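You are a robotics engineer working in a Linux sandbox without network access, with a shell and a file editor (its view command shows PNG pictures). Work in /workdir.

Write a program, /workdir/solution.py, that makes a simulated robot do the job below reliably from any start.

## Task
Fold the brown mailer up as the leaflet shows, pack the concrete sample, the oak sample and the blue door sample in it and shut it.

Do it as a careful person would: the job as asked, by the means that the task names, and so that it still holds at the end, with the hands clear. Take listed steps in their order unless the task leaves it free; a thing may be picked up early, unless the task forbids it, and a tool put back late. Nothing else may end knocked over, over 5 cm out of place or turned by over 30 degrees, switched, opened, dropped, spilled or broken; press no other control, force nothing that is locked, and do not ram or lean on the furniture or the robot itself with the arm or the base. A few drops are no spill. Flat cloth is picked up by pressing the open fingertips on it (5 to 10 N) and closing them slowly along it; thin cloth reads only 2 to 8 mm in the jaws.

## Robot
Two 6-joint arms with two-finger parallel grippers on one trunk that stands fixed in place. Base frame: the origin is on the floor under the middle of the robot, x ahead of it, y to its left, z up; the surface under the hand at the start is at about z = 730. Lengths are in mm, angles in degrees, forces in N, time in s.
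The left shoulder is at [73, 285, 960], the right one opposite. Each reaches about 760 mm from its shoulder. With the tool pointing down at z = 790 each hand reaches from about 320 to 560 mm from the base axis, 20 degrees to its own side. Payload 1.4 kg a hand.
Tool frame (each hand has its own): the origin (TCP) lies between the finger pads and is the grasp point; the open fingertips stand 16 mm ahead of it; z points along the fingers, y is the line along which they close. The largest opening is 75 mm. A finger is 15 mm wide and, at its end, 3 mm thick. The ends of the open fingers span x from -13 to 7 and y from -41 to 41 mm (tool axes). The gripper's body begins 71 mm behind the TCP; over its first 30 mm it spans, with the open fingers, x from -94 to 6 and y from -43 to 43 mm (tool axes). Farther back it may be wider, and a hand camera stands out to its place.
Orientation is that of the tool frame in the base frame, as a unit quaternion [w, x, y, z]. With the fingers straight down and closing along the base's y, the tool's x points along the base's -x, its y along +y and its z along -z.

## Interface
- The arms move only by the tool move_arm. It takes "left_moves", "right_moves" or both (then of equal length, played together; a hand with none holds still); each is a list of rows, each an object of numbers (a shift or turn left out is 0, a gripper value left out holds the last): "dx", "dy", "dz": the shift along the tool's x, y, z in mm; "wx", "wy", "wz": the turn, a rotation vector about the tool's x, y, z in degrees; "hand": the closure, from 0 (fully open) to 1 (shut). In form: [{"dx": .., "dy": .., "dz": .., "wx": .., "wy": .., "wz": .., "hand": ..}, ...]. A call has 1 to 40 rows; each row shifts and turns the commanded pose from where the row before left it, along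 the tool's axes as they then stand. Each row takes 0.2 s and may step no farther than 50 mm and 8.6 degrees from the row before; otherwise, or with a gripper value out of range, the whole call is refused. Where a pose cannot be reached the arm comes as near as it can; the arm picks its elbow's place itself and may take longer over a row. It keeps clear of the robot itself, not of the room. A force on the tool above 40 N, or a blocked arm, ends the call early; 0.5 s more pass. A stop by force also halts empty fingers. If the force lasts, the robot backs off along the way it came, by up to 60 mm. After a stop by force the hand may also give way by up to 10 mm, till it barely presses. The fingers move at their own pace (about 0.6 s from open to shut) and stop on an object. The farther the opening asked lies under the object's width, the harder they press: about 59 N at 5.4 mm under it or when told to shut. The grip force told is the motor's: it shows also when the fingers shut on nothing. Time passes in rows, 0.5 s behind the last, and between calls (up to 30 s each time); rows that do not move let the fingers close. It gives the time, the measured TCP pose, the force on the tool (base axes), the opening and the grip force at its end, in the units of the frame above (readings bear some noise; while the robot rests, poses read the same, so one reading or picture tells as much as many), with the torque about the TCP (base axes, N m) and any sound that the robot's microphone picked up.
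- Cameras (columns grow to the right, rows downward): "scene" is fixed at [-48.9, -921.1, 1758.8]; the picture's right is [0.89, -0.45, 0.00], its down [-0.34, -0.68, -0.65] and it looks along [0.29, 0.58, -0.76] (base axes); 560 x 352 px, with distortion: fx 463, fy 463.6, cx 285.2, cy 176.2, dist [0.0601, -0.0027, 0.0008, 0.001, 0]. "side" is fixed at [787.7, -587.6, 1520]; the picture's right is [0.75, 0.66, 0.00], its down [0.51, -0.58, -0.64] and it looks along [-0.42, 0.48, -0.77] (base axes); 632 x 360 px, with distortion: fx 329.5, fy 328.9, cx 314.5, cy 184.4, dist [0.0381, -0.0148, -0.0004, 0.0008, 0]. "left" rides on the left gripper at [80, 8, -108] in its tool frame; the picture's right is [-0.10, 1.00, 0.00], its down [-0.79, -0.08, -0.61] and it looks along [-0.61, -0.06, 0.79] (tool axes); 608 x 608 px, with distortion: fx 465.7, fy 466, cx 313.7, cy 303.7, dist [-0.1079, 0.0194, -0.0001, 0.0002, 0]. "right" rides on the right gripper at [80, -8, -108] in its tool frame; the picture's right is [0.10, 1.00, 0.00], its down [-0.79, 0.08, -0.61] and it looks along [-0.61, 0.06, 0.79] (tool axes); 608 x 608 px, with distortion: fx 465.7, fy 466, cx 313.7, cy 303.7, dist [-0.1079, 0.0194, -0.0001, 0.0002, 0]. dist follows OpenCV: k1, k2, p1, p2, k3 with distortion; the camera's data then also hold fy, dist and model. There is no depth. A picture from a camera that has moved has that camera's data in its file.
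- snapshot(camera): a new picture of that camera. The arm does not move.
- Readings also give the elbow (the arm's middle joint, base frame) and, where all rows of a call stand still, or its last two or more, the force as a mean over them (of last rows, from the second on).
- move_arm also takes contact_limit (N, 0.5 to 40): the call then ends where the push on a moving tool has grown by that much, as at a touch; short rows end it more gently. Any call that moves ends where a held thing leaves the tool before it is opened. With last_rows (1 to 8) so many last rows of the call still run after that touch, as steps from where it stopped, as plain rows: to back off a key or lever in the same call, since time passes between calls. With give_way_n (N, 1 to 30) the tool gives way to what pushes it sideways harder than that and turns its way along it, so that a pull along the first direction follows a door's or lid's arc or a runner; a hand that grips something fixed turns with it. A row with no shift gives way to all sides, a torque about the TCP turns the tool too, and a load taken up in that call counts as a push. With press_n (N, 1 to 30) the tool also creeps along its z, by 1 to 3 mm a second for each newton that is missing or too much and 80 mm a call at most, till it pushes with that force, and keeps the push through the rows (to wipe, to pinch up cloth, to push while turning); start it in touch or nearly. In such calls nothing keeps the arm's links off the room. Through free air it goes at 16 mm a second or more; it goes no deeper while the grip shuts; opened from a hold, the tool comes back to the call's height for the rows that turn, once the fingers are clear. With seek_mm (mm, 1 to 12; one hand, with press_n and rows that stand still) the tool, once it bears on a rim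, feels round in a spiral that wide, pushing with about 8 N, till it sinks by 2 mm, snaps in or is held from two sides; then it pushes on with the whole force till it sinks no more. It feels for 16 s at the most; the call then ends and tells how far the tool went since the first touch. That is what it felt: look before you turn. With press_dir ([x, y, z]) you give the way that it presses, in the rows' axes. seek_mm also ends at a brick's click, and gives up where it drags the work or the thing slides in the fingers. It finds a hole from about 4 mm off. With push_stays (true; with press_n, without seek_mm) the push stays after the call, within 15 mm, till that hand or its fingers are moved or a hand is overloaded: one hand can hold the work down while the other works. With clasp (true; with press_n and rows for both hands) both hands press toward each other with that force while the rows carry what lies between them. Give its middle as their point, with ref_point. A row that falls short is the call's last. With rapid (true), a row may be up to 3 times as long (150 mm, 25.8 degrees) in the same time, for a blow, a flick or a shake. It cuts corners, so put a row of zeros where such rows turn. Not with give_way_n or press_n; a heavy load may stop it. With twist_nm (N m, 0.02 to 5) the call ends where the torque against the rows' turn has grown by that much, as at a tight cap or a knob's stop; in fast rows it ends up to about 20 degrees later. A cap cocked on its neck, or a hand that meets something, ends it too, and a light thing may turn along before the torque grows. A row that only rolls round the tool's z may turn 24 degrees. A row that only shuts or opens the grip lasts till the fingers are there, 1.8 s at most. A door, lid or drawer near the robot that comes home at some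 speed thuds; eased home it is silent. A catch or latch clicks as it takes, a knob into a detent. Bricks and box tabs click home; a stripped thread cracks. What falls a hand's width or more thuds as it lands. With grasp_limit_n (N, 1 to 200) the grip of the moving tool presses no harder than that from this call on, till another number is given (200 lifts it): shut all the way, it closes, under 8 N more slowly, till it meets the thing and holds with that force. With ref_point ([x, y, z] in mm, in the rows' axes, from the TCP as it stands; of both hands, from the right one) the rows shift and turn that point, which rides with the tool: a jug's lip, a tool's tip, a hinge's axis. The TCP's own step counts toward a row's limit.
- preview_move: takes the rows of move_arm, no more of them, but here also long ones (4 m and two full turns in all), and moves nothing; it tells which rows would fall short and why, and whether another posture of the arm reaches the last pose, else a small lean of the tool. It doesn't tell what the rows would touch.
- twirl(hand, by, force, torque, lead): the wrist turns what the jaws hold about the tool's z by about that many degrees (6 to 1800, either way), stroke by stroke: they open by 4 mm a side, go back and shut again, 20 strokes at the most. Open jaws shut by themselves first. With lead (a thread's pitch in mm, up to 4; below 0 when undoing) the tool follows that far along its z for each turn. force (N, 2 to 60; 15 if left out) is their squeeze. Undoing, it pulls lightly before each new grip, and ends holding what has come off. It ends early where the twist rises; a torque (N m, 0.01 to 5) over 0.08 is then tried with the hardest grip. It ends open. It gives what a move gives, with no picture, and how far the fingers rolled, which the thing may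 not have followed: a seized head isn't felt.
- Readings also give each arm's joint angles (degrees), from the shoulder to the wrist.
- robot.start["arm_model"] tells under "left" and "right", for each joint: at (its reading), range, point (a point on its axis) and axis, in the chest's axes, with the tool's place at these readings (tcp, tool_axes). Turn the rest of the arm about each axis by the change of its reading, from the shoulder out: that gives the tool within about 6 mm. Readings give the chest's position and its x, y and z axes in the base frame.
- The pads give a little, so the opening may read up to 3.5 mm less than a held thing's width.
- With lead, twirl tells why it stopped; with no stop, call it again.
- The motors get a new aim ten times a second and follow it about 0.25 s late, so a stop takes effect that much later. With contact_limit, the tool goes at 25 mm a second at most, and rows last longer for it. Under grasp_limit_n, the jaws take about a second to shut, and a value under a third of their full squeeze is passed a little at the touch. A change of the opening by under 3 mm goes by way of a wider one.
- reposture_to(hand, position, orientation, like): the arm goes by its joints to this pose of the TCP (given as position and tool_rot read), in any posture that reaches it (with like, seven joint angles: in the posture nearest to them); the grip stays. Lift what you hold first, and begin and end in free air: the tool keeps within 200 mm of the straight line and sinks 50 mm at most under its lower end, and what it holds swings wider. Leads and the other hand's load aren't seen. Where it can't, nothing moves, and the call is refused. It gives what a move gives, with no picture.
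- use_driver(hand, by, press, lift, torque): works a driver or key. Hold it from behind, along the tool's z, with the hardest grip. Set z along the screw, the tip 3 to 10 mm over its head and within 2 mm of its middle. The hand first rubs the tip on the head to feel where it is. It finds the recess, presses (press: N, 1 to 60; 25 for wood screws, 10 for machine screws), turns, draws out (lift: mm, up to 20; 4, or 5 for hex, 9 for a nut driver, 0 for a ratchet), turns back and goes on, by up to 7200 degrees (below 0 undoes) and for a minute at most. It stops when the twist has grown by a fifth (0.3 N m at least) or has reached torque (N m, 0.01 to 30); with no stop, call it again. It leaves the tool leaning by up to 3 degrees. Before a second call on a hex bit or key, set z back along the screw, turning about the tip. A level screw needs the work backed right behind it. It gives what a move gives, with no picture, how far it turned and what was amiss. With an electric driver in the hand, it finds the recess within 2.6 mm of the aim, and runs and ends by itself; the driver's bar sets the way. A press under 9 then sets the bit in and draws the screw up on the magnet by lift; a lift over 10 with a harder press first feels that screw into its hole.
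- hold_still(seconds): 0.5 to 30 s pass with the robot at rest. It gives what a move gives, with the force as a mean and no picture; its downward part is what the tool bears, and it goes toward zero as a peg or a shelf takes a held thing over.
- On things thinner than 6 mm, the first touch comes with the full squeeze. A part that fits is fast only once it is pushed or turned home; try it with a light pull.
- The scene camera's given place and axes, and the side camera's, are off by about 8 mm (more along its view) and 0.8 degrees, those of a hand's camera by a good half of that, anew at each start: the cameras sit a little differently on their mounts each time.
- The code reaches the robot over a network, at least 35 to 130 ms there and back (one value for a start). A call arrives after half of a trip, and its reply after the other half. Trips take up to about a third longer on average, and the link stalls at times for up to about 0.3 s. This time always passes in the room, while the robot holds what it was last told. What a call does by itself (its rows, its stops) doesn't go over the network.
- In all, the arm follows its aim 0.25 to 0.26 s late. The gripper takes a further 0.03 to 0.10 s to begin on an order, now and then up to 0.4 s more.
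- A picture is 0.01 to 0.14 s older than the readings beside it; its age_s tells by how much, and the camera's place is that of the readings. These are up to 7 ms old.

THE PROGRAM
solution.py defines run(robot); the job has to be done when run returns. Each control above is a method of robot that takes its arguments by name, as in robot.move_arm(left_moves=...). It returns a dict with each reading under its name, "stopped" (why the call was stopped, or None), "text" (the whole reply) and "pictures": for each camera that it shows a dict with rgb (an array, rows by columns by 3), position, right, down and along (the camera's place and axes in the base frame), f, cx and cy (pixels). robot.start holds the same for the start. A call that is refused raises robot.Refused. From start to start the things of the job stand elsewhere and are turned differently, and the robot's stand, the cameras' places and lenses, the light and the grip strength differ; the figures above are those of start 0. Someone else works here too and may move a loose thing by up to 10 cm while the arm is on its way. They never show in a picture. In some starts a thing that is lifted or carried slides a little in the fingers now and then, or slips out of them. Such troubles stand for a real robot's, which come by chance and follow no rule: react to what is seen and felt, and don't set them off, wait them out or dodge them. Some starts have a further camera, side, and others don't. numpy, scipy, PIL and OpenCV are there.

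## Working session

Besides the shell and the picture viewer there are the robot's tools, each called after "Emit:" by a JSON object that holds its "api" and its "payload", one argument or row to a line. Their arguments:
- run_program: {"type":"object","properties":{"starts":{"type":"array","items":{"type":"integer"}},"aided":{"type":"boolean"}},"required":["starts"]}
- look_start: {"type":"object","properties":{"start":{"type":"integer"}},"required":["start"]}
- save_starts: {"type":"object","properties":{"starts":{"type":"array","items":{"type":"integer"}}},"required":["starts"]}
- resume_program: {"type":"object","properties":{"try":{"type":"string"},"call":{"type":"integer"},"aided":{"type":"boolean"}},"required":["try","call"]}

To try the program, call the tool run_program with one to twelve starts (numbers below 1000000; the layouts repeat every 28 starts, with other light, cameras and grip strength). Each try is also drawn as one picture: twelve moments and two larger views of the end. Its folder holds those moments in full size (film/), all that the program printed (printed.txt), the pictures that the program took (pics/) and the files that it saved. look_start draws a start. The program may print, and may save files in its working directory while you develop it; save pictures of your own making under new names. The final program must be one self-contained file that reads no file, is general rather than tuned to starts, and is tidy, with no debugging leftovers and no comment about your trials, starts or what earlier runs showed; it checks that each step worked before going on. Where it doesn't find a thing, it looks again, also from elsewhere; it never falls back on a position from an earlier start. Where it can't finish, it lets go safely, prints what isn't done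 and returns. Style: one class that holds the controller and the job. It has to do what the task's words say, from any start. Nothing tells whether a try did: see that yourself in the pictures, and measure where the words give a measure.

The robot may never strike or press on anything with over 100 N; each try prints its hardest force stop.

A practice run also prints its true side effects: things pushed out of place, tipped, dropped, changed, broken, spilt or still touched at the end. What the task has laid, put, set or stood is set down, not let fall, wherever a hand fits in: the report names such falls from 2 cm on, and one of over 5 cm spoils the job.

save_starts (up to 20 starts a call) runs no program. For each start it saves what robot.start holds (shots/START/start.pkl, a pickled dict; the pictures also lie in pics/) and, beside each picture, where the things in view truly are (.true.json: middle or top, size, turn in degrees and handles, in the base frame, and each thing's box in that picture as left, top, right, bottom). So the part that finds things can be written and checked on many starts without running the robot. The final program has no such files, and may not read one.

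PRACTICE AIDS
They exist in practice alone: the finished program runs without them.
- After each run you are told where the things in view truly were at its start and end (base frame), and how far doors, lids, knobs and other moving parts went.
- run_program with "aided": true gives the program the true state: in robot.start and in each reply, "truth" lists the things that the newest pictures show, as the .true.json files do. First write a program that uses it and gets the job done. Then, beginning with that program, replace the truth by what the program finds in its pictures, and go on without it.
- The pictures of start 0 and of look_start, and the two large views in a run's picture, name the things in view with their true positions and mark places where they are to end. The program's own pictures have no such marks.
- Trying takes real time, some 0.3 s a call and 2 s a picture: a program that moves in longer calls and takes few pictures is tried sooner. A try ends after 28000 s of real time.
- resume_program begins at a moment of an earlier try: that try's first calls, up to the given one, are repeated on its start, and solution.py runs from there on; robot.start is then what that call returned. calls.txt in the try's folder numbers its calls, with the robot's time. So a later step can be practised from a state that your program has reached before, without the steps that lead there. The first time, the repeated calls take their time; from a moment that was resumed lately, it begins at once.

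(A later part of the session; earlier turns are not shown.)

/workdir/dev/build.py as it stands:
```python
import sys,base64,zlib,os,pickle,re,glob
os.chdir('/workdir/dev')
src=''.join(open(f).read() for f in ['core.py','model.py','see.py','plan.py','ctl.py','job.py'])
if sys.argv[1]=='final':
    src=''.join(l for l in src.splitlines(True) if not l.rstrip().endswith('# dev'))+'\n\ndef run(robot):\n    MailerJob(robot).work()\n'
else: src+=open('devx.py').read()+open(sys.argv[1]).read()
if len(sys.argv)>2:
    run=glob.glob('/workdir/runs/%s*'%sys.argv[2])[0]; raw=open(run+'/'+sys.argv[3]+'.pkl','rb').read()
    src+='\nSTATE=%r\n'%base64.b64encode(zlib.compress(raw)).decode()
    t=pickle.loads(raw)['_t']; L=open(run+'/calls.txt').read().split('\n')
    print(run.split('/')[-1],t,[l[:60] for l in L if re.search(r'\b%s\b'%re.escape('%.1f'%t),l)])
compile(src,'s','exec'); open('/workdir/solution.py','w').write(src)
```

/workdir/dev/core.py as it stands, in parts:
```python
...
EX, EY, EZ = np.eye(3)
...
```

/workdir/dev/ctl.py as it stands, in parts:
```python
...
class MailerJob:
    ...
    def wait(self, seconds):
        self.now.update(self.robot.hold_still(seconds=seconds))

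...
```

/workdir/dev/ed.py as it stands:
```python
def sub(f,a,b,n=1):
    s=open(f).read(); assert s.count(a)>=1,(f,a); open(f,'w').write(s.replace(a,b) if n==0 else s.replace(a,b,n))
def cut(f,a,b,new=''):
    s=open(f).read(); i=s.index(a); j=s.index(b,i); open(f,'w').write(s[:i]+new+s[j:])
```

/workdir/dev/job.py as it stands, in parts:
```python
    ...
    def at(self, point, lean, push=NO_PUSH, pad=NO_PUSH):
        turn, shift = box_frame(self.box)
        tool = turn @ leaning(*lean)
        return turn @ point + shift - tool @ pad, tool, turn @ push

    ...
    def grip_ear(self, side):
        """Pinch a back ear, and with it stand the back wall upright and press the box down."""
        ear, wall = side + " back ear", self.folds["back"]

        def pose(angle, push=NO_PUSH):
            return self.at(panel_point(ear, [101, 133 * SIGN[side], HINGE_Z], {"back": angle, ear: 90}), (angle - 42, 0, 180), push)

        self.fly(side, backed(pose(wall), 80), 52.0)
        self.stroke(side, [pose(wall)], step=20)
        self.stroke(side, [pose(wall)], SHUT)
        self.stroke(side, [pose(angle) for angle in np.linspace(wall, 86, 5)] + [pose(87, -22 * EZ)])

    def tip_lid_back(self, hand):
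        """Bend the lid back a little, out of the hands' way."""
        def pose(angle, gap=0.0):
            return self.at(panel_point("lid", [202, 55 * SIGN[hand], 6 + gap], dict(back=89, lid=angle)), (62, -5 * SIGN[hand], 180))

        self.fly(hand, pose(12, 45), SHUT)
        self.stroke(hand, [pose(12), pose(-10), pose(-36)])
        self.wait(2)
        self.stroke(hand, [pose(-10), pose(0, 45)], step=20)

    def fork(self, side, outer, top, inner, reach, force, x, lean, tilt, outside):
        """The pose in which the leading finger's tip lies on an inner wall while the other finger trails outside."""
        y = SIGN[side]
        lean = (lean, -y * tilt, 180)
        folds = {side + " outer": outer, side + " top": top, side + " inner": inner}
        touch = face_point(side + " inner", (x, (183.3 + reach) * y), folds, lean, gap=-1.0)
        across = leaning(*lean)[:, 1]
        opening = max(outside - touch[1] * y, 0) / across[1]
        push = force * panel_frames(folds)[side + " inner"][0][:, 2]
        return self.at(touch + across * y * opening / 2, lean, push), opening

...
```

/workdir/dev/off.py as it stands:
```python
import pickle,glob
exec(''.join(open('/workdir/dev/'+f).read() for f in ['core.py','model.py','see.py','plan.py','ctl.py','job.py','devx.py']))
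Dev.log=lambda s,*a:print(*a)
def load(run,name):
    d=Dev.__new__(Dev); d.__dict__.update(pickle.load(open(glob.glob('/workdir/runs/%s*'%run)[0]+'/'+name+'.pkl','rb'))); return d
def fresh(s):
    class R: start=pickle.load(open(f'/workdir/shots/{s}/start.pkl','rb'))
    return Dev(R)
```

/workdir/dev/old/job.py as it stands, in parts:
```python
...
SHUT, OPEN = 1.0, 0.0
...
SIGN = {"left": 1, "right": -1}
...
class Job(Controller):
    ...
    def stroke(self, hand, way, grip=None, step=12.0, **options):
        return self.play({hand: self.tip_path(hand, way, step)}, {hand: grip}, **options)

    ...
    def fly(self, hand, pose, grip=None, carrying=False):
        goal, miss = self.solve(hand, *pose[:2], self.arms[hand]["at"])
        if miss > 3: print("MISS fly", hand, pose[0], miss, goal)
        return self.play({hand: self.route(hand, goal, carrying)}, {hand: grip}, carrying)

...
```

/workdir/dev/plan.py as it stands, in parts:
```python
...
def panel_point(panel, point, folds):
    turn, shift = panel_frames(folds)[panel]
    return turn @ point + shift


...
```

```bash
cd /workdir/dev && cat see.py; cat devx.py x.py
```

```text
# ---- seeing
def ramp(value, zero, one):
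    return np.clip((value - zero) / (one - zero), 0, 1)


def read_colours(cam):
    """Add to a picture how much each pixel looks like the green mat, like card, like grey and like blue."""
    rgb = cv2.GaussianBlur(cam["rgb"].astype(np.float32), (0, 0), 0.7)
    level = np.log(rgb + 8)
    red, blue = level[..., 0] - level[..., 1], level[..., 2] - level[..., 1]
    green = (red < -0.06) & (blue < -0.05) & (rgb[..., 1] > 35)
    usual = [np.median(v[green]) for v in (red, blue, rgb[..., 1])] if green.sum() > 2000 else (-0.11, -0.24, 90)
    red, blue, light = red - usual[0], blue - usual[1], rgb[..., 1] / usual[2]
    mat = ramp(red + 0.6 * blue, 0.15, 0.10) * ramp(blue, 0.16, 0.10)
    card, deep = ramp(red - blue, 0.17, 0.25) * (1 - mat), ramp(blue - red, 0.24, 0.34)
    return dict(cam, mat=mat, card=card, blue=deep, grey=(1 - mat) * (1 - card) * (1 - deep) * ramp(light, 0.5, 0.7),
                redness=rgb[..., 0] - 0.75 * rgb[..., 1])


def paint(shape, polygons):
    mask = np.zeros(shape, np.uint8)
    for polygon in polygons:
        cv2.fillPoly(mask, [np.rint(np.clip(polygon, -3000, 3000) * 8).astype(np.int32)], 1, shift=3)
    return mask


def grow(mask, radius):
    return cv2.dilate(mask, cv2.getStructuringElement(cv2.MORPH_ELLIPSE, (2 * radius + 1,) * 2))


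def box_mask(cam, outlines):
    return paint(cam["mat"].shape, np.split(project(cam, outlines), OUTLINE_ENDS))


def sample_mask(cam, pose, grown=(0, 0)):
    corners = project(cam, sample_corners(pose, grown)).astype(np.float32)
    return paint(cam["mat"].shape, [cv2.convexHull(corners)[:, 0]])


# A map of the table: its cells' size and their middles in the base frame.
CELL = 5.0
MAP = np.stack(np.meshgrid(np.arange(-100, 1000, CELL), np.arange(-800, 650, CELL)), -1)


def cells(points):
    return (np.asarray(points)[..., :2] - MAP[0, 0]) / CELL


def at_cells(chart, points):
    column, row = np.moveaxis(cells(points), -1, 0)
    return map_coordinates(chart, [row, column], order=1)


def chart(cam, layer, z=TABLE):
    """A layer of a picture, laid on the map."""
    pixels = project(cam, np.dstack([MAP, np.full(MAP.shape[:2], z)])).astype(np.float32)
    return cv2.remap(layer.astype(np.float32), pixels[..., 0], pixels[..., 1], cv2.INTER_LINEAR)


def stencil(polygons, heading, radius):
    turn = rot(EZ, heading)[:2, :2]
    return paint((2 * radius + 1,) * 2, [polygon[:, :2] @ turn.T / CELL + radius for polygon in polygons])


def match(layer, mask):
    return cv2.filter2D(layer, -1, mask / np.float32(mask.sum()), borderType=cv2.BORDER_CONSTANT)


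def search_blank(cams, headings, bias):
    """The pose in which the flat blank covers the most card amid the most mat, and how well it does, up to 2."""
    layer = sum(chart(cam, cam["card"] - cam["mat"]) for cam in cams) / len(cams)
    found = []
    for heading in headings:
        inside = stencil(OUTLINES.values(), heading, 76)
        score = match(layer, inside) - match(layer, grow(inside, 7) - inside) + bias
        found.append((score.max(), *MAP.reshape(-1, 2)[score.argmax()], heading))
    best = max(found)
    return np.array(best[1:]), best[0]


def find_edges(cam, pixel, normal, reach):
    """Where the picture passes from card to mat along each normal, and whether it does."""
    offsets = np.arange(-reach - 4, reach + 4.01, 0.5)
    line = pixel[:, None] + normal[:, None] * offsets[None, :, None]
    card, mat, red = (map_coordinates(cam[layer], [line[..., 1], line[..., 0]], order=1, cval=np.nan)
                      for layer in ("card", "mat", "redness"))
    drop = red[:, 6:-10] - red[:, 10:-6]
    drop = np.where((card[:, :-16] > 0.5) & (mat[:, 16:] > 0.3) & np.isfinite(drop), drop, 0)
    offsets = offsets[8:-8]
    best = np.argmax(drop * np.exp(-0.5 * (offsets / reach) ** 2), 1)
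    rows = np.arange(len(best))
    found = (drop[rows, best] > 5) & (best > 0) & (best < len(offsets) - 1)
    best = np.clip(best, 1, len(offsets) - 2)
    before, peak, after = drop[rows, best - 1], drop[rows, best], drop[rows, best + 1]
    fine = np.clip(0.5 * (before - after) / np.minimum(before - 2 * peak + after, -1e-6), -0.5, 0.5)
    return pixel + normal * (offsets[best] + 0.5 * fine)[:, None], found


def edge_normals(cam, points, ahead):
    pixel = project(cam, points)
    along = project(cam, ahead) - pixel
    return pixel, along[:, ::-1] * [-1, 1] / np.maximum(np.linalg.norm(along, axis=1), 1e-9)[:, None]


def jacobian(function, x, step=0.01):
    value = function(x)
    return value, np.column_stack([(function(x + d) - value) / step for d in np.eye(len(x)) * step])


def robust_fit(miss, x, spread, scale):
    """Least squares that gives outliers little say and holds x near zero. Gives x and the information on it."""
    prior = np.diag((2 * scale / spread) ** 2)
    for _ in range(3):
        error, jac = jacobian(miss, x)
        weight = 1 / (1 + (error / scale) ** 2)
        information = jac.T @ (jac * weight[:, None])
        x = x - np.linalg.solve(information + prior, jac.T @ (weight * error) + prior @ x)
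    return x, information


def climb(score, x, steps, scales):
    """Raise a score by trying steps of falling size along each axis."""
    x, best = np.array(x, float), score(x)
    for scale in scales:
        for _ in range(12):
            start = best
            for step in np.diag(steps)[steps > 0] * scale:
                for trial in (x + step, x - step):
                    value = score(trial)
                    if value > best:
                        x, best = trial, value
                        break
            if best == start:
                break
    return x, best


def place_camera(cam, pose, spread):
    """Fit a camera's place to the flat blank lying at a pose. Gives the camera, its information and the match."""
    turn, shift = box_frame(pose)
    near = -0.25 * (np.linalg.norm(MAP - pose[:2], axis=2) / 100) ** 2
    seems = search_blank([cam], pose[2] + np.arange(-8, 9, 2), near)[0]
    cam = moved(cam, np.r_[0, 0, pose[2] - seems[2], (pose - seems)[:2], 0], box_frame(seems)[1])
    points, outward = RIM @ turn.T + shift, RIM_NORMALS @ turn.T
    x = np.zeros(6)
    for reach in (24, 16, 10, 6, 4, 3, 3):
        pixel, normal = edge_normals(moved(cam, x), points, points + cross(outward, EZ))
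        normal *= np.sign(((project(moved(cam, x), points + outward) - pixel) * normal).sum(1))[:, None]
        target, found = find_edges(cam, pixel, normal, reach)
        if found.sum() < 20:
            return cam, None, 0

        def miss(x):
            return ((project(moved(cam, x), points[found]) - target[found]) * normal[found]).sum(1)

        x, information = robust_fit(miss, x, np.repeat(spread, 3), max(reach / 5, 0.5))
    return moved(cam, x), information, int((np.abs(miss(x)) < 1).sum())


def shrunk(cam, layer, about):
    """A camera with pixels about 2 mm wide at a point, and a layer of its picture in square mm."""
    size = np.linalg.norm(cam["at"] - about) / cam["f"][0]
    by = max(round(2.2 / size), 1)
    layer = cv2.resize(layer, None, fx=1 / by, fy=1 / by, interpolation=cv2.INTER_AREA) * np.float32(by * size) ** 2
    return dict(cam, mat=layer, f=cam["f"] / by, c=(cam["c"] + 0.5) / by - 0.5), layer.astype(np.float32)


def total(layer, mask):
    return cv2.mean(layer, mask)[0] * cv2.countNonZero(mask)


def rough_box(cams, pose, folds, former, roam=False):
    """Fit the box's outline to the card in the pictures. The creases in former may still be at those angles.

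    With roam, the box may stand a hand's width away."""
    views = [shrunk(cam, cam["card"] - cam["mat"], box_frame(pose)[1]) for cam in cams]
    hoped, before = (np.array(list(angles.values())) for angles in (folds, {**folds, **former}))
    worked = np.array([name in former for name in folds])
    low, high = np.minimum(hoped, before) - 25, np.maximum(hoped, before) + 20

    def score(x):
        if (x[3:] < low).any() or (x[3:] > high).any():
            return -np.inf
        outlines = placed(OUTLINES, x[:3], dict(zip(folds, x[3:])))
        return sum(total(layer, box_mask(cam, outlines)) for cam, layer in views) - 8 * np.abs(x[3:] - hoped).sum()

    def fit(share):
        shifts = list(product(range(-120, 121, 40), range(-120, 121, 40), (-24, 0, 24))) if roam else [(0, 0, 0)]
        x = max((np.r_[pose + shift, hoped + (before - hoped) * share] for shift in shifts), key=score)
        x = climb(score, x, np.r_[2, 2, 0.7, 0 * worked], (12, 5))[0]
        return climb(score, x, np.r_[2, 2, 0.7, 2 * worked], (8, 3, 1))

    x = max(map(fit, (0, 0.5, 1) if np.abs(hoped - before).max() > 15 else (0,)), key=lambda result: result[1])[0]
    return x[:3], dict(zip(folds, x[3:]))


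def box_edges(cam, pose, folds, reach):
    """The box's edges that stand against the mat: which they are, their card face, and where and how they show."""
    edges = placed(EDGES, pose, folds)
    mask = box_mask(cam, placed(OUTLINES, pose, folds))
    pixel, normal = edge_normals(cam, edges[:, 0], edges[:, 1])
    index, normal = np.tile(np.arange(len(edges)), 2), np.vstack([normal, -normal])
    across = ((project(cam, edges[:, 2]) - pixel)[index] * normal).sum(1)
    outside, inside = (map_coordinates(mask, (pixel[index] + normal * by).T[::-1], order=0) for by in (2, -2))
    keep = (outside == 0) & (inside == 1)
    target, found = find_edges(cam, (pixel[index] + normal * np.abs(across)[:, None])[keep], normal[keep], reach)
    return index[keep][found], np.sign(across)[keep][found, None], target[found], normal[keep][found]


def fine_box(cams, pose, folds, loose):
    """Fit the box's pose and its loose creases to its edges."""
    names = list(folds)
    spread = np.r_[6, 6, 3, [5.0 if name in loose else 1.5 for name in names], [0.15] * 3 * len(cams)]
    x = np.zeros(len(spread))

    def state(x):
        turns = x[3 + len(names):].reshape(-1, 3)
        return (pose + x[:3], {name: folds[name] + by for name, by in zip(names, x[3:])},
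                [moved(cam, np.r_[turn, 0, 0, 0]) for cam, turn in zip(cams, turns)])

    def miss(x):
        *box, views = state(x)
        edges = placed(EDGES, *box)
        return np.concatenate([((project(cam, edges[i, 0] + face * (edges[i, 2] - edges[i, 0])) - target) * normal).sum(1)
                               for cam, (i, face, target, normal) in zip(views, seen)])

    for reach in (7, 4, 3):
        *box, views = state(x)
        seen = [box_edges(cam, *box, reach) for cam in views]
        x = robust_fit(miss, x, spread, reach / 4)[0]
    pose, fitted, _ = state(x)
    return pose, {**folds, **{name: fitted[name] for name in loose}}


def misfit(cam, pose, folds):
    """How much of the box would lie on mat in a picture, or how much card beside it, as a share of its area."""
    mask = box_mask(cam, placed(OUTLINES, pose, folds))
    inner, wider = 1 - grow(1 - mask, 4), grow(mask, 4)
    wrong = max(total(cam["mat"], inner), total(cam["card"], grow(wider, 12) - wider))
    return wrong / max(total(cam["card"] + cam["mat"], mask), 500)


def sample_layers(cam, colour, box):
    """How much each pixel speaks for a sample of a colour, and how much it looks like what lies round one."""
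    ground = np.maximum(cam["mat"], cam["card"] * grow(box_mask(cam, placed(OUTLINES, *box)), 2))
    others = sum(cam[other] for other in ("card", "blue") if other != colour)
    return np.clip(np.maximum(cam[colour], 0.4 * cam["grey"]) * (1 - ground) - ground - others, -1, 1), ground


def fit_sample(cams, colour, box, pose):
    """Fit a sample's outline to the pictures. Gives its pose and, up to 1, how well it shows in the best of them."""
    layers = [sample_layers(cam, colour, box) for cam in cams]
    pose = climb(lambda x: sum(total(own, sample_mask(cam, x)) for cam, (own, _) in zip(cams, layers)),
                 pose, np.array([1, 1, 1.5]), (8, 4, 2, 1, 0.5))[0]
    shows = []
    for cam, (own, ground) in zip(cams, layers):
        ring = sample_mask(cam, pose, (12, 12)) - sample_mask(cam, pose, (4, 4))
        whole = (np.abs(project(cam, sample_corners(pose)) / own.shape[::-1] - 0.5) < 0.5).all()
        shows.append(whole * max(cv2.mean(own, sample_mask(cam, pose))[0], 0) * cv2.mean(ground, ring)[0])
    return pose, max(shows)


def search_sample(cams, colour, box, allowed):
    """The likeliest places of a sample, the best first, each with how well it shows."""
    charts = [[chart(cam, layer, TABLE + 14) for layer in sample_layers(cam, colour, box)] for cam in cams]
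    headings, scores = np.arange(0, 180, 15), []
    for heading in headings:
        inside = stencil([SAMPLE[:4]], heading, 16)
        ring = grow(inside, 5) - grow(inside, 2)
        scores.append(sum((np.maximum(match(own, inside), 0) * match(ground, ring)) ** 2 for own, ground in charts))
    best, found = np.max(scores, 0) * allowed, []
    for _ in range(3):
        row, column = np.unravel_index(best.argmax(), best.shape)
        if best[row, column] < 0.04:
            break
        found.append(fit_sample(cams, colour, box, [*MAP[row, column], headings[np.argmax(scores, 0)[row, column]]]))
        best[np.linalg.norm(MAP - MAP[row, column], axis=2) < 50] = 0
    return sorted(found, key=lambda place: -place[1])




import pickle, time, os, traceback
np.set_printoptions(suppress=True, linewidth=250, precision=1)
SHORT = {'front wall': 'front', 'back wall': 'back', 'lid': 'lid', 'tuck flap': 'tuck'}
for _s in ('left', 'right'):
    for _a, _b in (('front ear', 'front ear'), ('back ear', 'back ear'), ('outer wall', 'outer'), ('wall top', 'top'), ('inner wall', 'inner'), ('lid wing', 'wing')):
        SHORT[_s + ' ' + _a] = _s + ' ' + _b
ABBR = lambda k: k.replace('left ', 'L').replace('right ', 'R').replace('front ear', 'fe').replace('back ear', 'be').replace('outer', 'o').replace('inner', 'i').replace('wing', 'w').replace('top', 't')
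def slim(c): return {**{k: c[k] for k in ('at', 'axes', 'f', 'c', 'dist')}, 'png': cv2.imencode('.png', c['rgb'])[1]}
def fat(c): return read_colours(dict(c, rgb=cv2.imdecode(c['png'], 1)))
class Halt(Exception): pass


class Dev(MailerJob):
    cheat = False; stop = None; nlook = 0; tf = {}; things = {}; _a = {}

    def log(s, *a):
        with open('log.txt', 'a') as f: print('%.0f' % s.now['time'], *a, file=f)

    def absorb(s):
        tr = s.now.get('truth', [])
        s.tf = {**s.tf, **{SHORT[t['name'][13:]]: t['now'] for t in tr if t['name'][13:] in SHORT}}
        s.things = {**s.things, **{t['name']: t for t in tr}}

    def thing(s, name): return next((t for k, t in s.things.items() if k.startswith(name)), None)

    def tbox(s):
        t = s.things.get('brown mailer')
        if t: return np.array([t['centre'][0], t['centre'][1], (t['yaw'] + 270) % 360 - 180])

    def boxoff(s):
        if s.tbox() is None: return np.zeros(3)
        d = s.tbox() - s.box; return np.r_[rot(EZ, s.box[2])[:2, :2].T @ d[:2], wrap(d[2])]

    def picture(s, camera):
        c = super().picture(camera); s.absorb(); return c

    def play(s, paths, openings=None, carrying=False, **o):
        try: super().play(paths, openings, carrying, **o)
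        finally: s.note(traceback.extract_stack()[-4:-1], list(paths))

    def wait(s, t): super().wait(t); s.note([], [])

    def note(s, st, hands):
        s.absorb(); f = lambda v: '(%.0f %.0f %.0f)' % tuple(v); R, t = box_frame(s.box)
        o = ['   ' + '>'.join(x.name for x in st[-3:] if x.name not in ('stroke', '<lambda>', 'achieve'))]
        for h in hands:
            tip = s.tip_at(h, s.joints(h))[0]
            o += [h[0] + f(R.T @ (tip - t)), 'e' + f(R.T @ (tip - s.tip_pose(h)[0])), 'F' + f(R.T @ s.now[h + '_contact_force']), 'w%.0f' % s.now[h + '_grip_width']]
        a = {ABBR(k): round(v) for k, v in s.tf.items()}; ch = {k: v for k, v in a.items() if v != s._a.get(k, 0)}; s._a = a
        d = s.boxoff()
        if abs(d - s.__dict__.get('_d', 0)).max() > 1.2: o += ['box' + f(d)]; s._d = d
        if s.things.get('brown mailer', {}).get('tilt', 0) > 0: o += ['tilt%d' % s.things['brown mailer']['tilt']]
        s.log(*o, ' '.join('%s=%d' % kv for kv in ch.items()), s.now.get('stopped') or '', *[l for l in s.now['text'].split('\n') if 'heard' in l])

    def keep(s, cams, hoped, hands):
        s.nlook += 1
        pickle.dump(dict(cams=[slim(c) for c in cams], hoped=hoped, hands=hands, box=s.box, folds=s.folds, former=s.former, tbox=s.tbox(), tf=s.tf,
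                         backdrop={h: np.packbits(v) if np.ndim(v) else 0 for h, v in s.backdrop.items()}), open('look%02d.pkl' % s.nlook, 'wb'))

    def compare(s, agree, hoped):
        e = {k: s.folds[k] - v for k, v in s.tf.items()}
        s.log('LOOK', s.nlook, s.box, 'off', s.boxoff(), 'n', agree, ' '.join('%s=%.0f%+.0f' % (ABBR(k), s.tf[k], v) for k, v in e.items() if abs(v) > 3 or k in hoped))
        if s.cheat:
            s.folds = s.former = {**s.folds, **s.tf}
            if abs(s.boxoff()).max() > 8: s.box = s.tbox(); s.log('CHEAT box')

    def soff(s, name, p):
        t = s.thing(name)
        return '' if not t else '%.0f,%.0f/%.0f' % (*(p[:2] - np.array(t['centre'][:2])), wrap(2 * (p[2] - t['yaw'] - 90)) / 2)

    def keep_samples(s, cams, found):
        s.log('SAMPLES', *['| %s %s %s' % (n, s.soff(n, f[0][0]) if f else '', ' '.join('%.2f' % x[1] for x in f)) for n, f in found.items()])
        pickle.dump(dict(cams=[slim(c) for c in cams], box=s.box, folds=s.folds, things=s.things), open('samples%04d.pkl' % s.now['time'], 'wb'))

    def log_sample(s, name, shows, cam): s.log('close', name, s.samples[name], s.soff(name, s.samples[name]), '%.2f' % shows)

    def keep_inside(s):
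        c = s.view('left'); pickle.dump(dict(cams=[slim(c)], box=s.box, folds=s.folds, things=s.things), open('inside%04d.pkl' % s.now['time'], 'wb'))
        s.log('inside', s.inside())

    def inside(s):
        if s.tbox() is None: return ''
        R, t = box_frame(s.tbox())
        return ' '.join('%s%s/%.0f/%d' % (n[:3], R.T @ (x['centre'] - t), wrap(2 * (x['yaw'] + 90 - s.tbox()[2])) / 2, x['tilt']) for n in SAMPLE_COLOURS for x in [s.thing(n)] if x)

    def mark(s, name):
        s.wait(.5); d = {k: v for k, v in s.__dict__.items() if k not in ('robot', 'now', 'stop', 'cheat')}; d['_t'] = s.now['time']
        pickle.dump(d, open(name + '.pkl', 'wb')); s.log('MARK', name, s._a)
        if name == s.stop: raise Halt

    def go(s, *stages):
        try:
            for f in stages: f()
        except Halt: pass
        except Exception: print(traceback.format_exc()[-900:])
        print('t%.0f' % s.now['time'], {k: v for k, v in s._a.items() if v})


def resume(robot):
    import base64, zlib
    d = Dev.__new__(Dev); d.__dict__.update(pickle.loads(zlib.decompress(base64.b64decode(STATE)))); d.robot = robot; d.now = dict(robot.start)
    return d


def run(robot):
    d = Dev(robot); d.go(d.work)
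```

```bash
cd /workdir/dev && cp job.py job_v5.py && cat > c.py <<'EOF'
from ed import *
cut('job.py','    def tip_lid_back(self, hand):','    def fork(self','''    def tip_lid_back(self, hand):
        """Bend the lid back a little, out of the hands' way. A push on the tuck flap is too light to turn the box."""
        def pose(angle, gap=0.0):
            point = panel_point("tuck", [300, 20 * SIGN[hand], 6 + gap], dict(back=87, lid=angle, tuck=12))
            return self.at(point, (55, -10 * SIGN[hand], 180))

        self.fly(hand, pose(12, 45), SHUT)
        self.stroke(hand, [pose(12), pose(-10), pose(-26)])
        self.wait(2)
        self.stroke(hand, [pose(-10), pose(0, 45)], step=20)

''')
sub('job.py','''+ [pose(87, -22 * EZ)])
''','''+ [pose(87, -22 * EZ)])
        self.folds = {**self.folds, "back": 87}
''')
EOF
python c.py; grep -n "tip_lid_back" -B6 -A12 /workdir/runs/069_start41/log.txt | cut -c1-220 | head -60; ls /workdir/runs | tail -30
```

```text
303-661 MARK peeled {'front': 86, 'Rfe': 89, 'Ro': 0, 'Lfe': 84, 'Rt': 1, 'Li': 16, 'Lt': 1, 'Lo': 0, 'Ri': 16, 'Lbe': 89, 'Lw': 0, 'back': 68, 'lid': 10, 'tuck': 16, 'Rbe': 89, 'Rw': 0}
304-661 STEP roll the right side wall
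305-663    roll_side>grip_ear>fly l(5 101 121) e(-1 1 1) F(-1 2 -0) w52  
306-665    roll_side>grip_ear l(43 100 51) e(-1 -0 1) F(-4 3 1) w52  
307-666    roll_side>grip_ear l(42 100 50) e(-1 0 -0) F(-2 2 0) w2 box(-2 -5 -0) Lbe=90 
308-668    roll_side>grip_ear l(25 103 34) e(-5 3 -9) F(-5 3 25) w2 box(1 -6 1) back=86 
309:672    roll_side>tip_lid_back>fly r(1 -54 131) e(-0 1 -0) F(-0 -1 1) w0  
310:674    roll_side>tip_lid_back r(101 -53 134) e(1 2 3) F(-3 0 3) w0 box(3 -7 2) Lbe=89 lid=-23 tuck=14 
311-677      
312:678    roll_side>tip_lid_back r(14 -55 142) e(-1 -0 -1) F(0 -1 1) w0 lid=-8 
313-682    look>park>watch_from r(-152 -172 330) e(1 -1 1) F(-1 0 -1) w75  
314-682 LOOK 20 [ 438.8 -130.7    1.5] off [-1.9 -3.2  0.5] n [0.7] front=86+8 Lfe=84-13 Li=16+3 Lbe=89-3 back=86+2 lid=-8-3
315-686    roll_side>slip_under>fly r(-3 -280 48) e(-3 -1 -1) F(-3 3 0) w0 box(-2 -3 1)  
316-687    roll_side>slip_under r(-1 -263 13) e(-1 0 1) F(1 -1 0) w0  
317-689    roll_side>slip_under r(-0 -238 4) e(-0 -1 -1) F(2 -2 -1) w0  
318-690    roll_side>steer>glide r(-0 -237 22) e(-0 -1 -2) F(0 -1 -0) w0 Ro=4 Rt=2 Ri=18 
319-693    roll_side>steer>glide r(4 -215 77) e(-0 -2 -1) F(2 -2 -2) w0 Ro=19 Rt=8 Ri=27 back=87 
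320-695    roll_side>steer>glide r(9 -164 113) e(1 2 3) F(2 -2 -0) w0 Ro=45 Rt=10 Ri=31 back=86 
321-697    roll_side>steer>glide r(9 -123 116) e(-1 4 4) F(1 -1 1) w0 Ro=69 Rt=8 Ri=28 
322-699    roll_side>steer>glide r(12 -100 106) e(-1 1 1) F(0 -1 0) w6 Ro=86 Rt=6 Ri=24 
323-700    roll_side>steer>glide r(12 -95 93) e(-3 2 -0) F(0 -1 4) w31 Rfe=90 Ro=90 Rt=11 Ri=33 Lbe=90 Rbe=90 
324-701    roll_side>steer>glide r(13 -89 77) e(-2 -2 -4) F(1 -1 3) w42 Rt=36 Ri=43 
067_start31
067_start34
067_start35
067_start36
067_start37
067_start39
068_start28
068_start32
068_start33
068_start38
068_start40
068_start48
068_start50
068_start52
068_start54
068_start55
068_start65
068_start67
069_start41
069_start42
069_start43
069_start44
069_start45
069_start46
069_start47
069_start49
069_start51
069_start53
069_start56
069_start78
```

Emit:
{"api": "look_start", "payload": {
  "start": 20
}}

```text
time: 0.0
left_position: [404.2, 370.1, 939.1]
left_tool_rot: [0.0, -0.001, 1.0, 0.003]
left_contact_force: [-0.1, 0.7, 0.0]
left_ft_torque: [0.0, 0.02, 0.0]
left_grip_width: 75.1
left_grasp_force: 0.1
left_joint angles: [-10.1, 27.7, 0.0, 79.4, 72.9, 90.4, -10.0]
left_elbow: [199.8, 323.3, 1194.1]
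right_position: [365.0, -380.5, 942.9]
right_tool_rot: [0.001, -0.001, 1.0, 0.002]
right_contact_force: [0.4, -0.1, 0.8]
right_ft_torque: [0.02, 0.01, 0.0]
right_grip_width: 75.0
right_grasp_force: 0.0
right_joint angles: [-13.1, 19.3, 0.0, 90.4, 70.3, 89.8, -13.2]
right_elbow: [163.5, -322.5, 1212.2]
chest position: [0.0, -0.1, 960.0]
chest axes: [[1.0, 0.0, 0.0], [0.0, 1.0, 0.0], [0.0, 0.0, 1.0]]
pictures: runs/070_start20/pics/000_scene.png, runs/070_start20/pics/000_right.png, runs/070_start20/pics/000_left.png, runs/070_start20/pics/000_side.png
```

View /workdir/runs/070_start20/pics/000_scene.png

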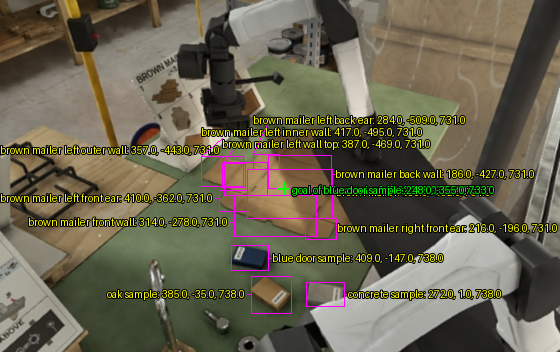

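View /workdir/runs/070_start20/pics/000_side.png

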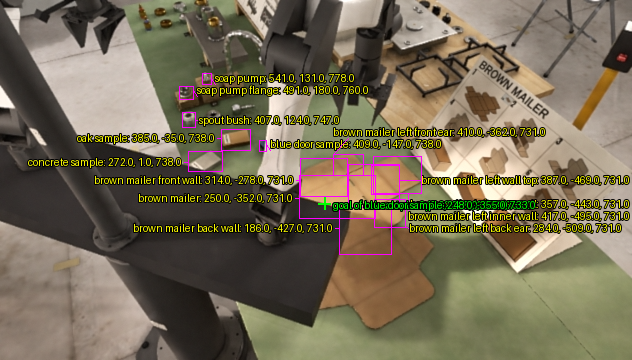

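```bash
cd /workdir/dev && python build.py x.py && timeout 500 python dry.py 41 2>&1 | tail -8
```

```text
Traceback (most recent call last):
  File "/workdir/dev/dry.py", line 28, in <module>
    class R: start=pickle.load(open(f'/workdir/shots/{k}/start.pkl','rb'))
  File "/workdir/dev/dry.py", line 28, in R
    class R: start=pickle.load(open(f'/workdir/shots/{k}/start.pkl','rb'))
                               ~~~~^^^^^^^^^^^^^^^^^^^^^^^^^^^^^^^^^^^^^^
FileNotFoundError: [Errno 2] No such file or directory: '/workdir/shots/41/start.pkl'
```

```bash
cd /workdir/dev && cat dry.py && timeout 500 python dry.py 13 2>&1 | tail -8
```

```text
exec(open('off.py').read())
import vis,sys
class Dry(Dev):
    def log(s,*a):
        if a[0] in ('MISS','MISS fly','CROWDED','nudge'): print('  ',s.step,*a)
        if a[0]=='STEP': s.step=a[1]
        if a[0]=='slide': print('s%d/%d%s'%(a[2],a[3],'' if len(a[4])==2 else '*'),end=' ')
        if a[0]=='aside': print('aside',a[1],np.round(a[2]),a[3],a[4],None if a[5] is None else np.round(a[5]),end=' ')
    step='';rows=0
    def play(s,paths,openings=None,carrying=False,**o):
        s.rows+=max(map(len,paths.values()))+2.5
        for h,p in paths.items():
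            s.aim[h]=p[-1]; s.now[h+'_joint angles']=np.insert(p[-1],2,0)
            if openings is not None: s.opening[h]=float(np.atleast_1d(openings)[-1]); s.now[h+'_grip_width']=max(s.opening[h],47)
    def synchronise(s,h,q): pass
    def wait(s,t): s.rows+=5*t
    def lacking(s,h,a=0): s.clicks+=1; return NO_PUSH
    def look(s,hoped=None,hands=HANDS):
        s.former,s.folds=s.folds,{**s.folds,**(hoped or {})}; s.park(hands); s.former=s.folds
    def find_blank(s): pass
    def take_sights(s,r): pass
    def note_backdrop(s): pass
    def keep_inside(s): pass
    def mark(s,n): pass
    def find_samples(s): s.watch_from("left",BENCH_VIEWS[3]); s.free=(MAP[...,1]<295)&(MAP[...,0]>200)&(paint(MAP.shape[:2],np.split(cells(placed(OUTLINES,s.box,s.folds)),OUTLINE_ENDS))==0)
    def close_look(s,name,pose): s.fly("left", backed(pose, 90), 69.0)
for k in map(int,sys.argv[1:]):
    class R: start=pickle.load(open(f'/workdir/shots/{k}/start.pkl','rb'))
    d=Dry(R); T=vis.truth(k); R_,t=vis.truepose(T); d.box=np.array([*t[:2],np.degrees(np.arctan2(R_[1,0],R_[0,0]))])
    d.samples={n:np.array([*t['centre'][:2],t['yaw']+90]) for n in SAMPLE_COLOURS for kk,t in T.items() if kk.startswith(n)}
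    t0=time.time(); print('start',k); d.work(); print(round(d.rows/5),'s sim',round(time.time()-t0),'s cpu')
start 13
aside oak [341. 138. 195.] 38 (180, 14, 0) [ 360.  210. -197.] aside concrete [605. 153.  24.] 25 (0, 28, 0) [552. 190. -13.] s12/12 s28/56 s30/30 The mailer is folded, packed and shut.
767 s sim 14 s cpu
```

Emit:
{"api": "run_program", "payload": {
  "starts": [44,51,33,38,40,54,52,55,57,58,59,60],
  "aided": true
}}

```text
start 44: the program ran to its end; ended at 838 s after 439 calls; force stops 1, the hardest at 40 N; side effects: none; picture: runs/071_start44/film.png
truly, at the start (base frame, mm): brown mailer middle [417.0, -233.0, 731.0], turned -141.0 degrees; concrete sample middle [399.0, 152.0, 738.0], turned -116.0 degrees; brown mailer inside top [419.0, -236.0, 733.0], turned -141.0 degrees; oak sample middle [641.0, 55.0, 738.0], turned -94.0 degrees; blue door sample middle [319.0, -27.0, 738.0], turned -175.0 degrees; brown mailer right front ear middle [257.0, -237.0, 731.0], turned to -0.0 degrees (shut 90.0, open 0.0); brown mailer right outer wall middle [307.0, -320.0, 731.0], turned to 0.0 degrees (shut 90.0, open 0.0); brown mailer front wall middle [355.0, -157.0, 731.0], turned to 0.0 degrees (shut 90.0, open 0.0); brown mailer right wall top middle [276.0, -345.0, 731.0], turned to 0.0 degrees (shut 90.0, open 0.0); brown mailer right inner wall middle [246.0, -370.0, 731.0], turned to 0.0 degrees (shut 90.0, open 0.0); brown mailer right back ear middle [377.0, -388.0, 731.0], turned to 0.0 degrees (shut 90.0, open 0.0); brown mailer back wall middle [478.0, -309.0, 731.0], turned to -0.0 degrees (shut 90.0, open 0.0); brown mailer left front ear middle [456.0, -78.0, 731.0], turned to -0.0 degrees (shut 90.0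, open 0.0); brown mailer left outer wall middle [526.0, -145.0, 731.0], turned to 0.0 degrees (shut 90.0, open 0.0); soap nozzle middle [411.0, 311.0, 742.0], turned 80.0 degrees; spout bush middle [250.0, 325.0, 747.0], turned -90.0 degrees
truly, at the end (base frame, mm): brown mailer middle [299.0, -277.0, 731.0], turned -59.0 degrees; concrete sample middle [357.0, 212.0, 738.0], turned -107.0 degrees; brown mailer inside top [303.0, -275.0, 733.0], turned -59.0 degrees; oak sample middle [553.0, 192.0, 738.0], turned -102.0 degrees; blue door sample middle [456.0, 222.0, 738.0], turned -102.0 degrees; brown mailer tuck flap middle [434.0, -198.0, 936.0], turned to 12.0 degrees (shut 90.0, open 0.0); brown mailer lid middle [400.0, -218.0, 852.0], turned to -8.6 degrees (shut 90.0, open 0.0); brown mailer right lid wing middle [461.0, -321.0, 852.0], turned to -1.4 degrees (shut 90.0, open 0.0); brown mailer right inner wall middle [360.0, -379.0, 805.0], turned to 77.2 degrees (shut 90.0, open 0.0); brown mailer left lid wing middle [339.0, -115.0, 852.0], turned to 0.2 degrees (shut 90.0, open 0.0); brown mailer front wall middle [244.0, -310.0, 768.0], turned to 84.6 degrees (shut 90.0, open 0.0); brown mailer right front ear middle [319.0, -383.0, 769.0], turned to 88.4 degrees (shut 90.0, open 0.0); brown mailer right wall top middle [377.0, -408.0, 790.0], turned to 34.4 degrees (shut 90.0, open 0.0); brown mailer right back ear middle [392.0, -340.0, 774.0], turned to 87.0 degrees (shut 90.0, open 0.0); brown mailer left front ear middle [215.0, -208.0, 769.0], turned to 83.7 degrees (shut 90.0, open 0.0); brown mailer back wall middle [364.0, -240.0, 766.0], turned to 69.3 degrees (shut 90.0, open 0.0)
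truly, parts that move: brown mailer right front ear turns from 90 (shut) to 0 (open) degrees: -0 at the start, -24 to 153.3 on the way, 88.4 at the end; brown mailer right outer wall turns from 90 (shut) to 0 (open) degrees: 0 at the start, -0.1 to 90.5 on the way, 88.7 at the end; brown mailer front wall turns from 90 (shut) to 0 (open) degrees: 0 at the start, -0.1 to 145.3 on the way, 84.6 at the end; brown mailer right wall top turns from 90 (shut) to 0 (open) degrees: 0 at the start, -0.1 to 68.8 on the way, 34.4 at the end; brown mailer right inner wall turns from 90 (shut) to 0 (open) degrees: 0 at the start, 0 to 138.2 on the way, 77.2 at the end; brown mailer right back ear turns from 90 (shut) to 0 (open) degrees: 0 at the start, -1.3 to 153.9 on the way, 87 at the end; brown mailer back wall turns from 90 (shut) to 0 (open) degrees: -0 at the start, -0 to 91.9 on the way, 69.3 at the end; brown mailer left front ear turns from 90 (shut) to 0 (open) degrees: -0 at the start, -24 to 150.7 on the way, 83.7 at the end
While I tried to move the mailer: stopped in row 6 (right hand): the force on the tool passed its limit at 40 N (the readings are from after the stop); the commanded pose is now the measured one
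While I tried to move the mailer: a place is out of reach
While I tried to move the mailer: a place is out of reach
While I tried to move the mailer: a place is out of reach
While I tried to roll the right side wall: I could not move the mailer
While I tried to move the mailer: a place is out of reach
While I tried to move the mailer: a place is out of reach
While I tried to move the mailer: a place is out of reach
While I tried to roll the right side wall: I could not move the mailer
Stopped: I could not roll the right side wall. Not done: folding the mailer, packing the samples, shutting the mailer.
t825 {'Lfe': 84, 'front': 85, 'Ro': 89, 'Rt': 34, 'Ri': 77, 'Rfe': 88, 'Rbe': 87, 'back': 69, 'Lo': 1, 'Lt': 1, 'Li': 14, 'Lbe': 89, 'Rw': -1, 'lid': -9, 'tuck': 12}

start 51: the program ran to its end; ended at 1154 s after 636 calls; force stops 0; side effects: none; picture: runs/071_start51/film.png
truly, at the start (base frame, mm): brown mailer middle [404.0, -186.0, 731.0], turned -155.0 degrees; concrete sample middle [251.0, 102.0, 738.0], turned -29.0 degrees; brown mailer inside top [406.0, -190.0, 733.0], turned -155.0 degrees; oak sample middle [550.0, 175.0, 738.0], turned -23.0 degrees; blue door sample middle [396.0, 81.0, 738.0], turned -168.0 degrees; swivel spout middle [459.0, 337.0, 842.0], turned 50.0 degrees; soap pump middle [340.0, 375.0, 778.0], turned -90.0 degrees; soap pump flange middle [270.0, 375.0, 760.0], turned -90.0 degrees; brown mailer front wall middle [363.0, -97.0, 731.0], turned to 0.0 degrees (shut 90.0, open 0.0); brown mailer right front ear middle [248.0, -153.0, 731.0], turned to -0.0 degrees (shut 90.0, open 0.0); brown mailer right outer wall middle [278.0, -245.0, 731.0], turned to -0.0 degrees (shut 90.0, open 0.0); spout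 trim ring middle [320.0, 275.0, 736.0], turned -90.0 degrees; spout bush middle [250.0, 275.0, 747.0], turned -90.0 degrees; brown mailer right wall top middle [242.0, -262.0, 731.0], turned to 0.0 degrees (shut 90.0, open 0.0); soap nozzle middle [411.0, 261.0, 742.0], turned 80.0 degrees; brown mailer right inner wall middle [206.0, -279.0, 731.0], turned to 0.0 degrees (shut 90.0, open 0.0)
truly, at the end (base frame, mm): brown mailer middle [397.0, -45.0, 731.0], turned -90.0 degrees; concrete sample middle [390.0, -104.0, 741.0], turned 93.0 degrees; brown mailer inside top [401.0, -45.0, 733.0], turned -90.0 degrees; oak sample middle [395.0, 18.0, 741.0], turned -97.0 degrees; blue door sample middle [389.0, -44.0, 741.0], turned -89.0 degrees; brown mailer left wall top middle [397.0, 55.0, 805.0], turned to 82.7 degrees (shut 90.0, open 0.0); brown mailer left front ear middle [361.0, 55.0, 768.0], turned to 89.5 degrees (shut 90.0, open 0.0); brown mailer right wall top middle [397.0, -145.0, 805.0], turned to 83.2 degrees (shut 90.0, open 0.0); brown mailer left lid wing middle [398.0, 48.0, 775.0], turned to 89.2 degrees (shut 90.0, open 0.0); brown mailer left outer wall middle [397.0, 59.0, 768.0], turned to 89.7 degrees (shut 90.0, open 0.0); brown mailer left inner wall middle [397.0, 52.0, 769.0], turned to 96.7 degrees (shut 90.0, open 0.0); swivel spout middle [464.0, 346.0, 842.0], turned 59.0 degrees; spout bush middle [250.0, 275.0, 747.0], turned -90.0 degrees; brown mailer right front ear middle [361.0, -145.0, 768.0], turned to 89.5 degrees (shut 90.0, open 0.0); brown mailer lid middle [397.0, -45.0, 802.0], turned to 91.2 degrees (shut 90.0, open 0.0); brown mailer left back ear middle [430.0, 55.0, 766.0], turned to 89.6 degrees (shut 90.0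, open 0.0)
truly, parts that move: brown mailer front wall turns from 90 (shut) to 0 (open) degrees: 0 at the start, -0.1 to 145.6 on the way, 86.3 at the end; brown mailer right front ear turns from 90 (shut) to 0 (open) degrees: -0 at the start, -24.8 to 152 on the way, 89.5 at the end; brown mailer right outer wall turns from 90 (shut) to 0 (open) degrees: -0 at the start, -0.1 to 90.3 on the way, 89.6 at the end; brown mailer right wall top turns from 90 (shut) to 0 (open) degrees: 0 at the start, -0.1 to 98.5 on the way, 83.2 at the end; brown mailer right inner wall turns from 90 (shut) to 0 (open) degrees: 0 at the start, 0 to 103.2 on the way, 96.3 at the end; brown mailer right back ear turns from 90 (shut) to 0 (open) degrees: 0 at the start, -1.3 to 154 on the way, 89.6 at the end; brown mailer right lid wing turns from 90 (shut) to 0 (open) degrees: 0 at the start, 0 to 172 on the way, 90.7 at the end; brown mailer back wall turns from 90 (shut) to 0 (open) degrees: -0 at the start, -0 to 91.1 on the way, 91 at the end
The mailer is folded, packed and shut.
t1154 {'Rt': 83, 'Rbe': 90, 'Ro': 90, 'Ri': 96, 'Rw': 91, 'Rfe': 90, 'back': 91, 'front': 86, 'Lfe': 90, 'Lo': 90, 'Lt': 83, 'Li': 97, 'Lbe': 90, 'lid': 91, 'tuck': 88, 'Lw': 89}

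start 33: the program ran to its end; ended at 1214 s after 630 calls; force stops 0; side effects: none; picture: runs/071_start33/film.png
truly, at the start (base frame, mm): brown mailer middle [262.0, -132.0, 731.0], turned -101.0 degrees; concrete sample middle [279.0, 171.0, 738.0], turned -28.0 degrees; brown mailer inside top [266.0, -132.0, 733.0], turned -101.0 degrees; oak sample middle [193.0, 134.0, 738.0], turned -168.0 degrees; blue door sample middle [443.0, 108.0, 738.0], turned -116.0 degrees; brown mailer back wall middle [358.0, -150.0, 731.0], turned to -0.0 degrees (shut 90.0, open 0.0); brown mailer left back ear middle [380.0, -24.0, 731.0], turned to 0.0 degrees (shut 90.0, open 0.0); brown mailer left outer wall middle [287.0, 6.0, 731.0], turned to 0.0 degrees (shut 90.0, open 0.0); brown mailer front wall middle [166.0, -114.0, 731.0], turned to 0.0 degrees (shut 90.0, open 0.0); brown mailer lid middle [453.0, -167.0, 731.0], turned to -0.0 degrees (shut 90.0, open 0.0); brown mailer left wall top middle [295.0, 45.0, 731.0], turned to 0.0 degrees (shut 90.0, open 0.0); brown mailer right back ear middle [333.0, -275.0, 731.0], turned to 0.0 degrees (shut 90.0, open 0.0); brown mailer left inner wall middle [302.0, 84.0, 731.0], turned to 0.0 degrees (shut 90.0, open 0.0); brown mailer left lid wing middle [475.0, -50.0, 731.0], turned to 0.0 degrees (shut 90.0, open 0.0); brown mailer right outer wall middle [236.0, -269.0, 731.0], turned to 0.0 degrees (shut 90.0, open 0.0); brown mailer left front ear middle [190.0, 11.0, 731.0], turned to -0.0 degrees (shut 90.0, open 0.0)
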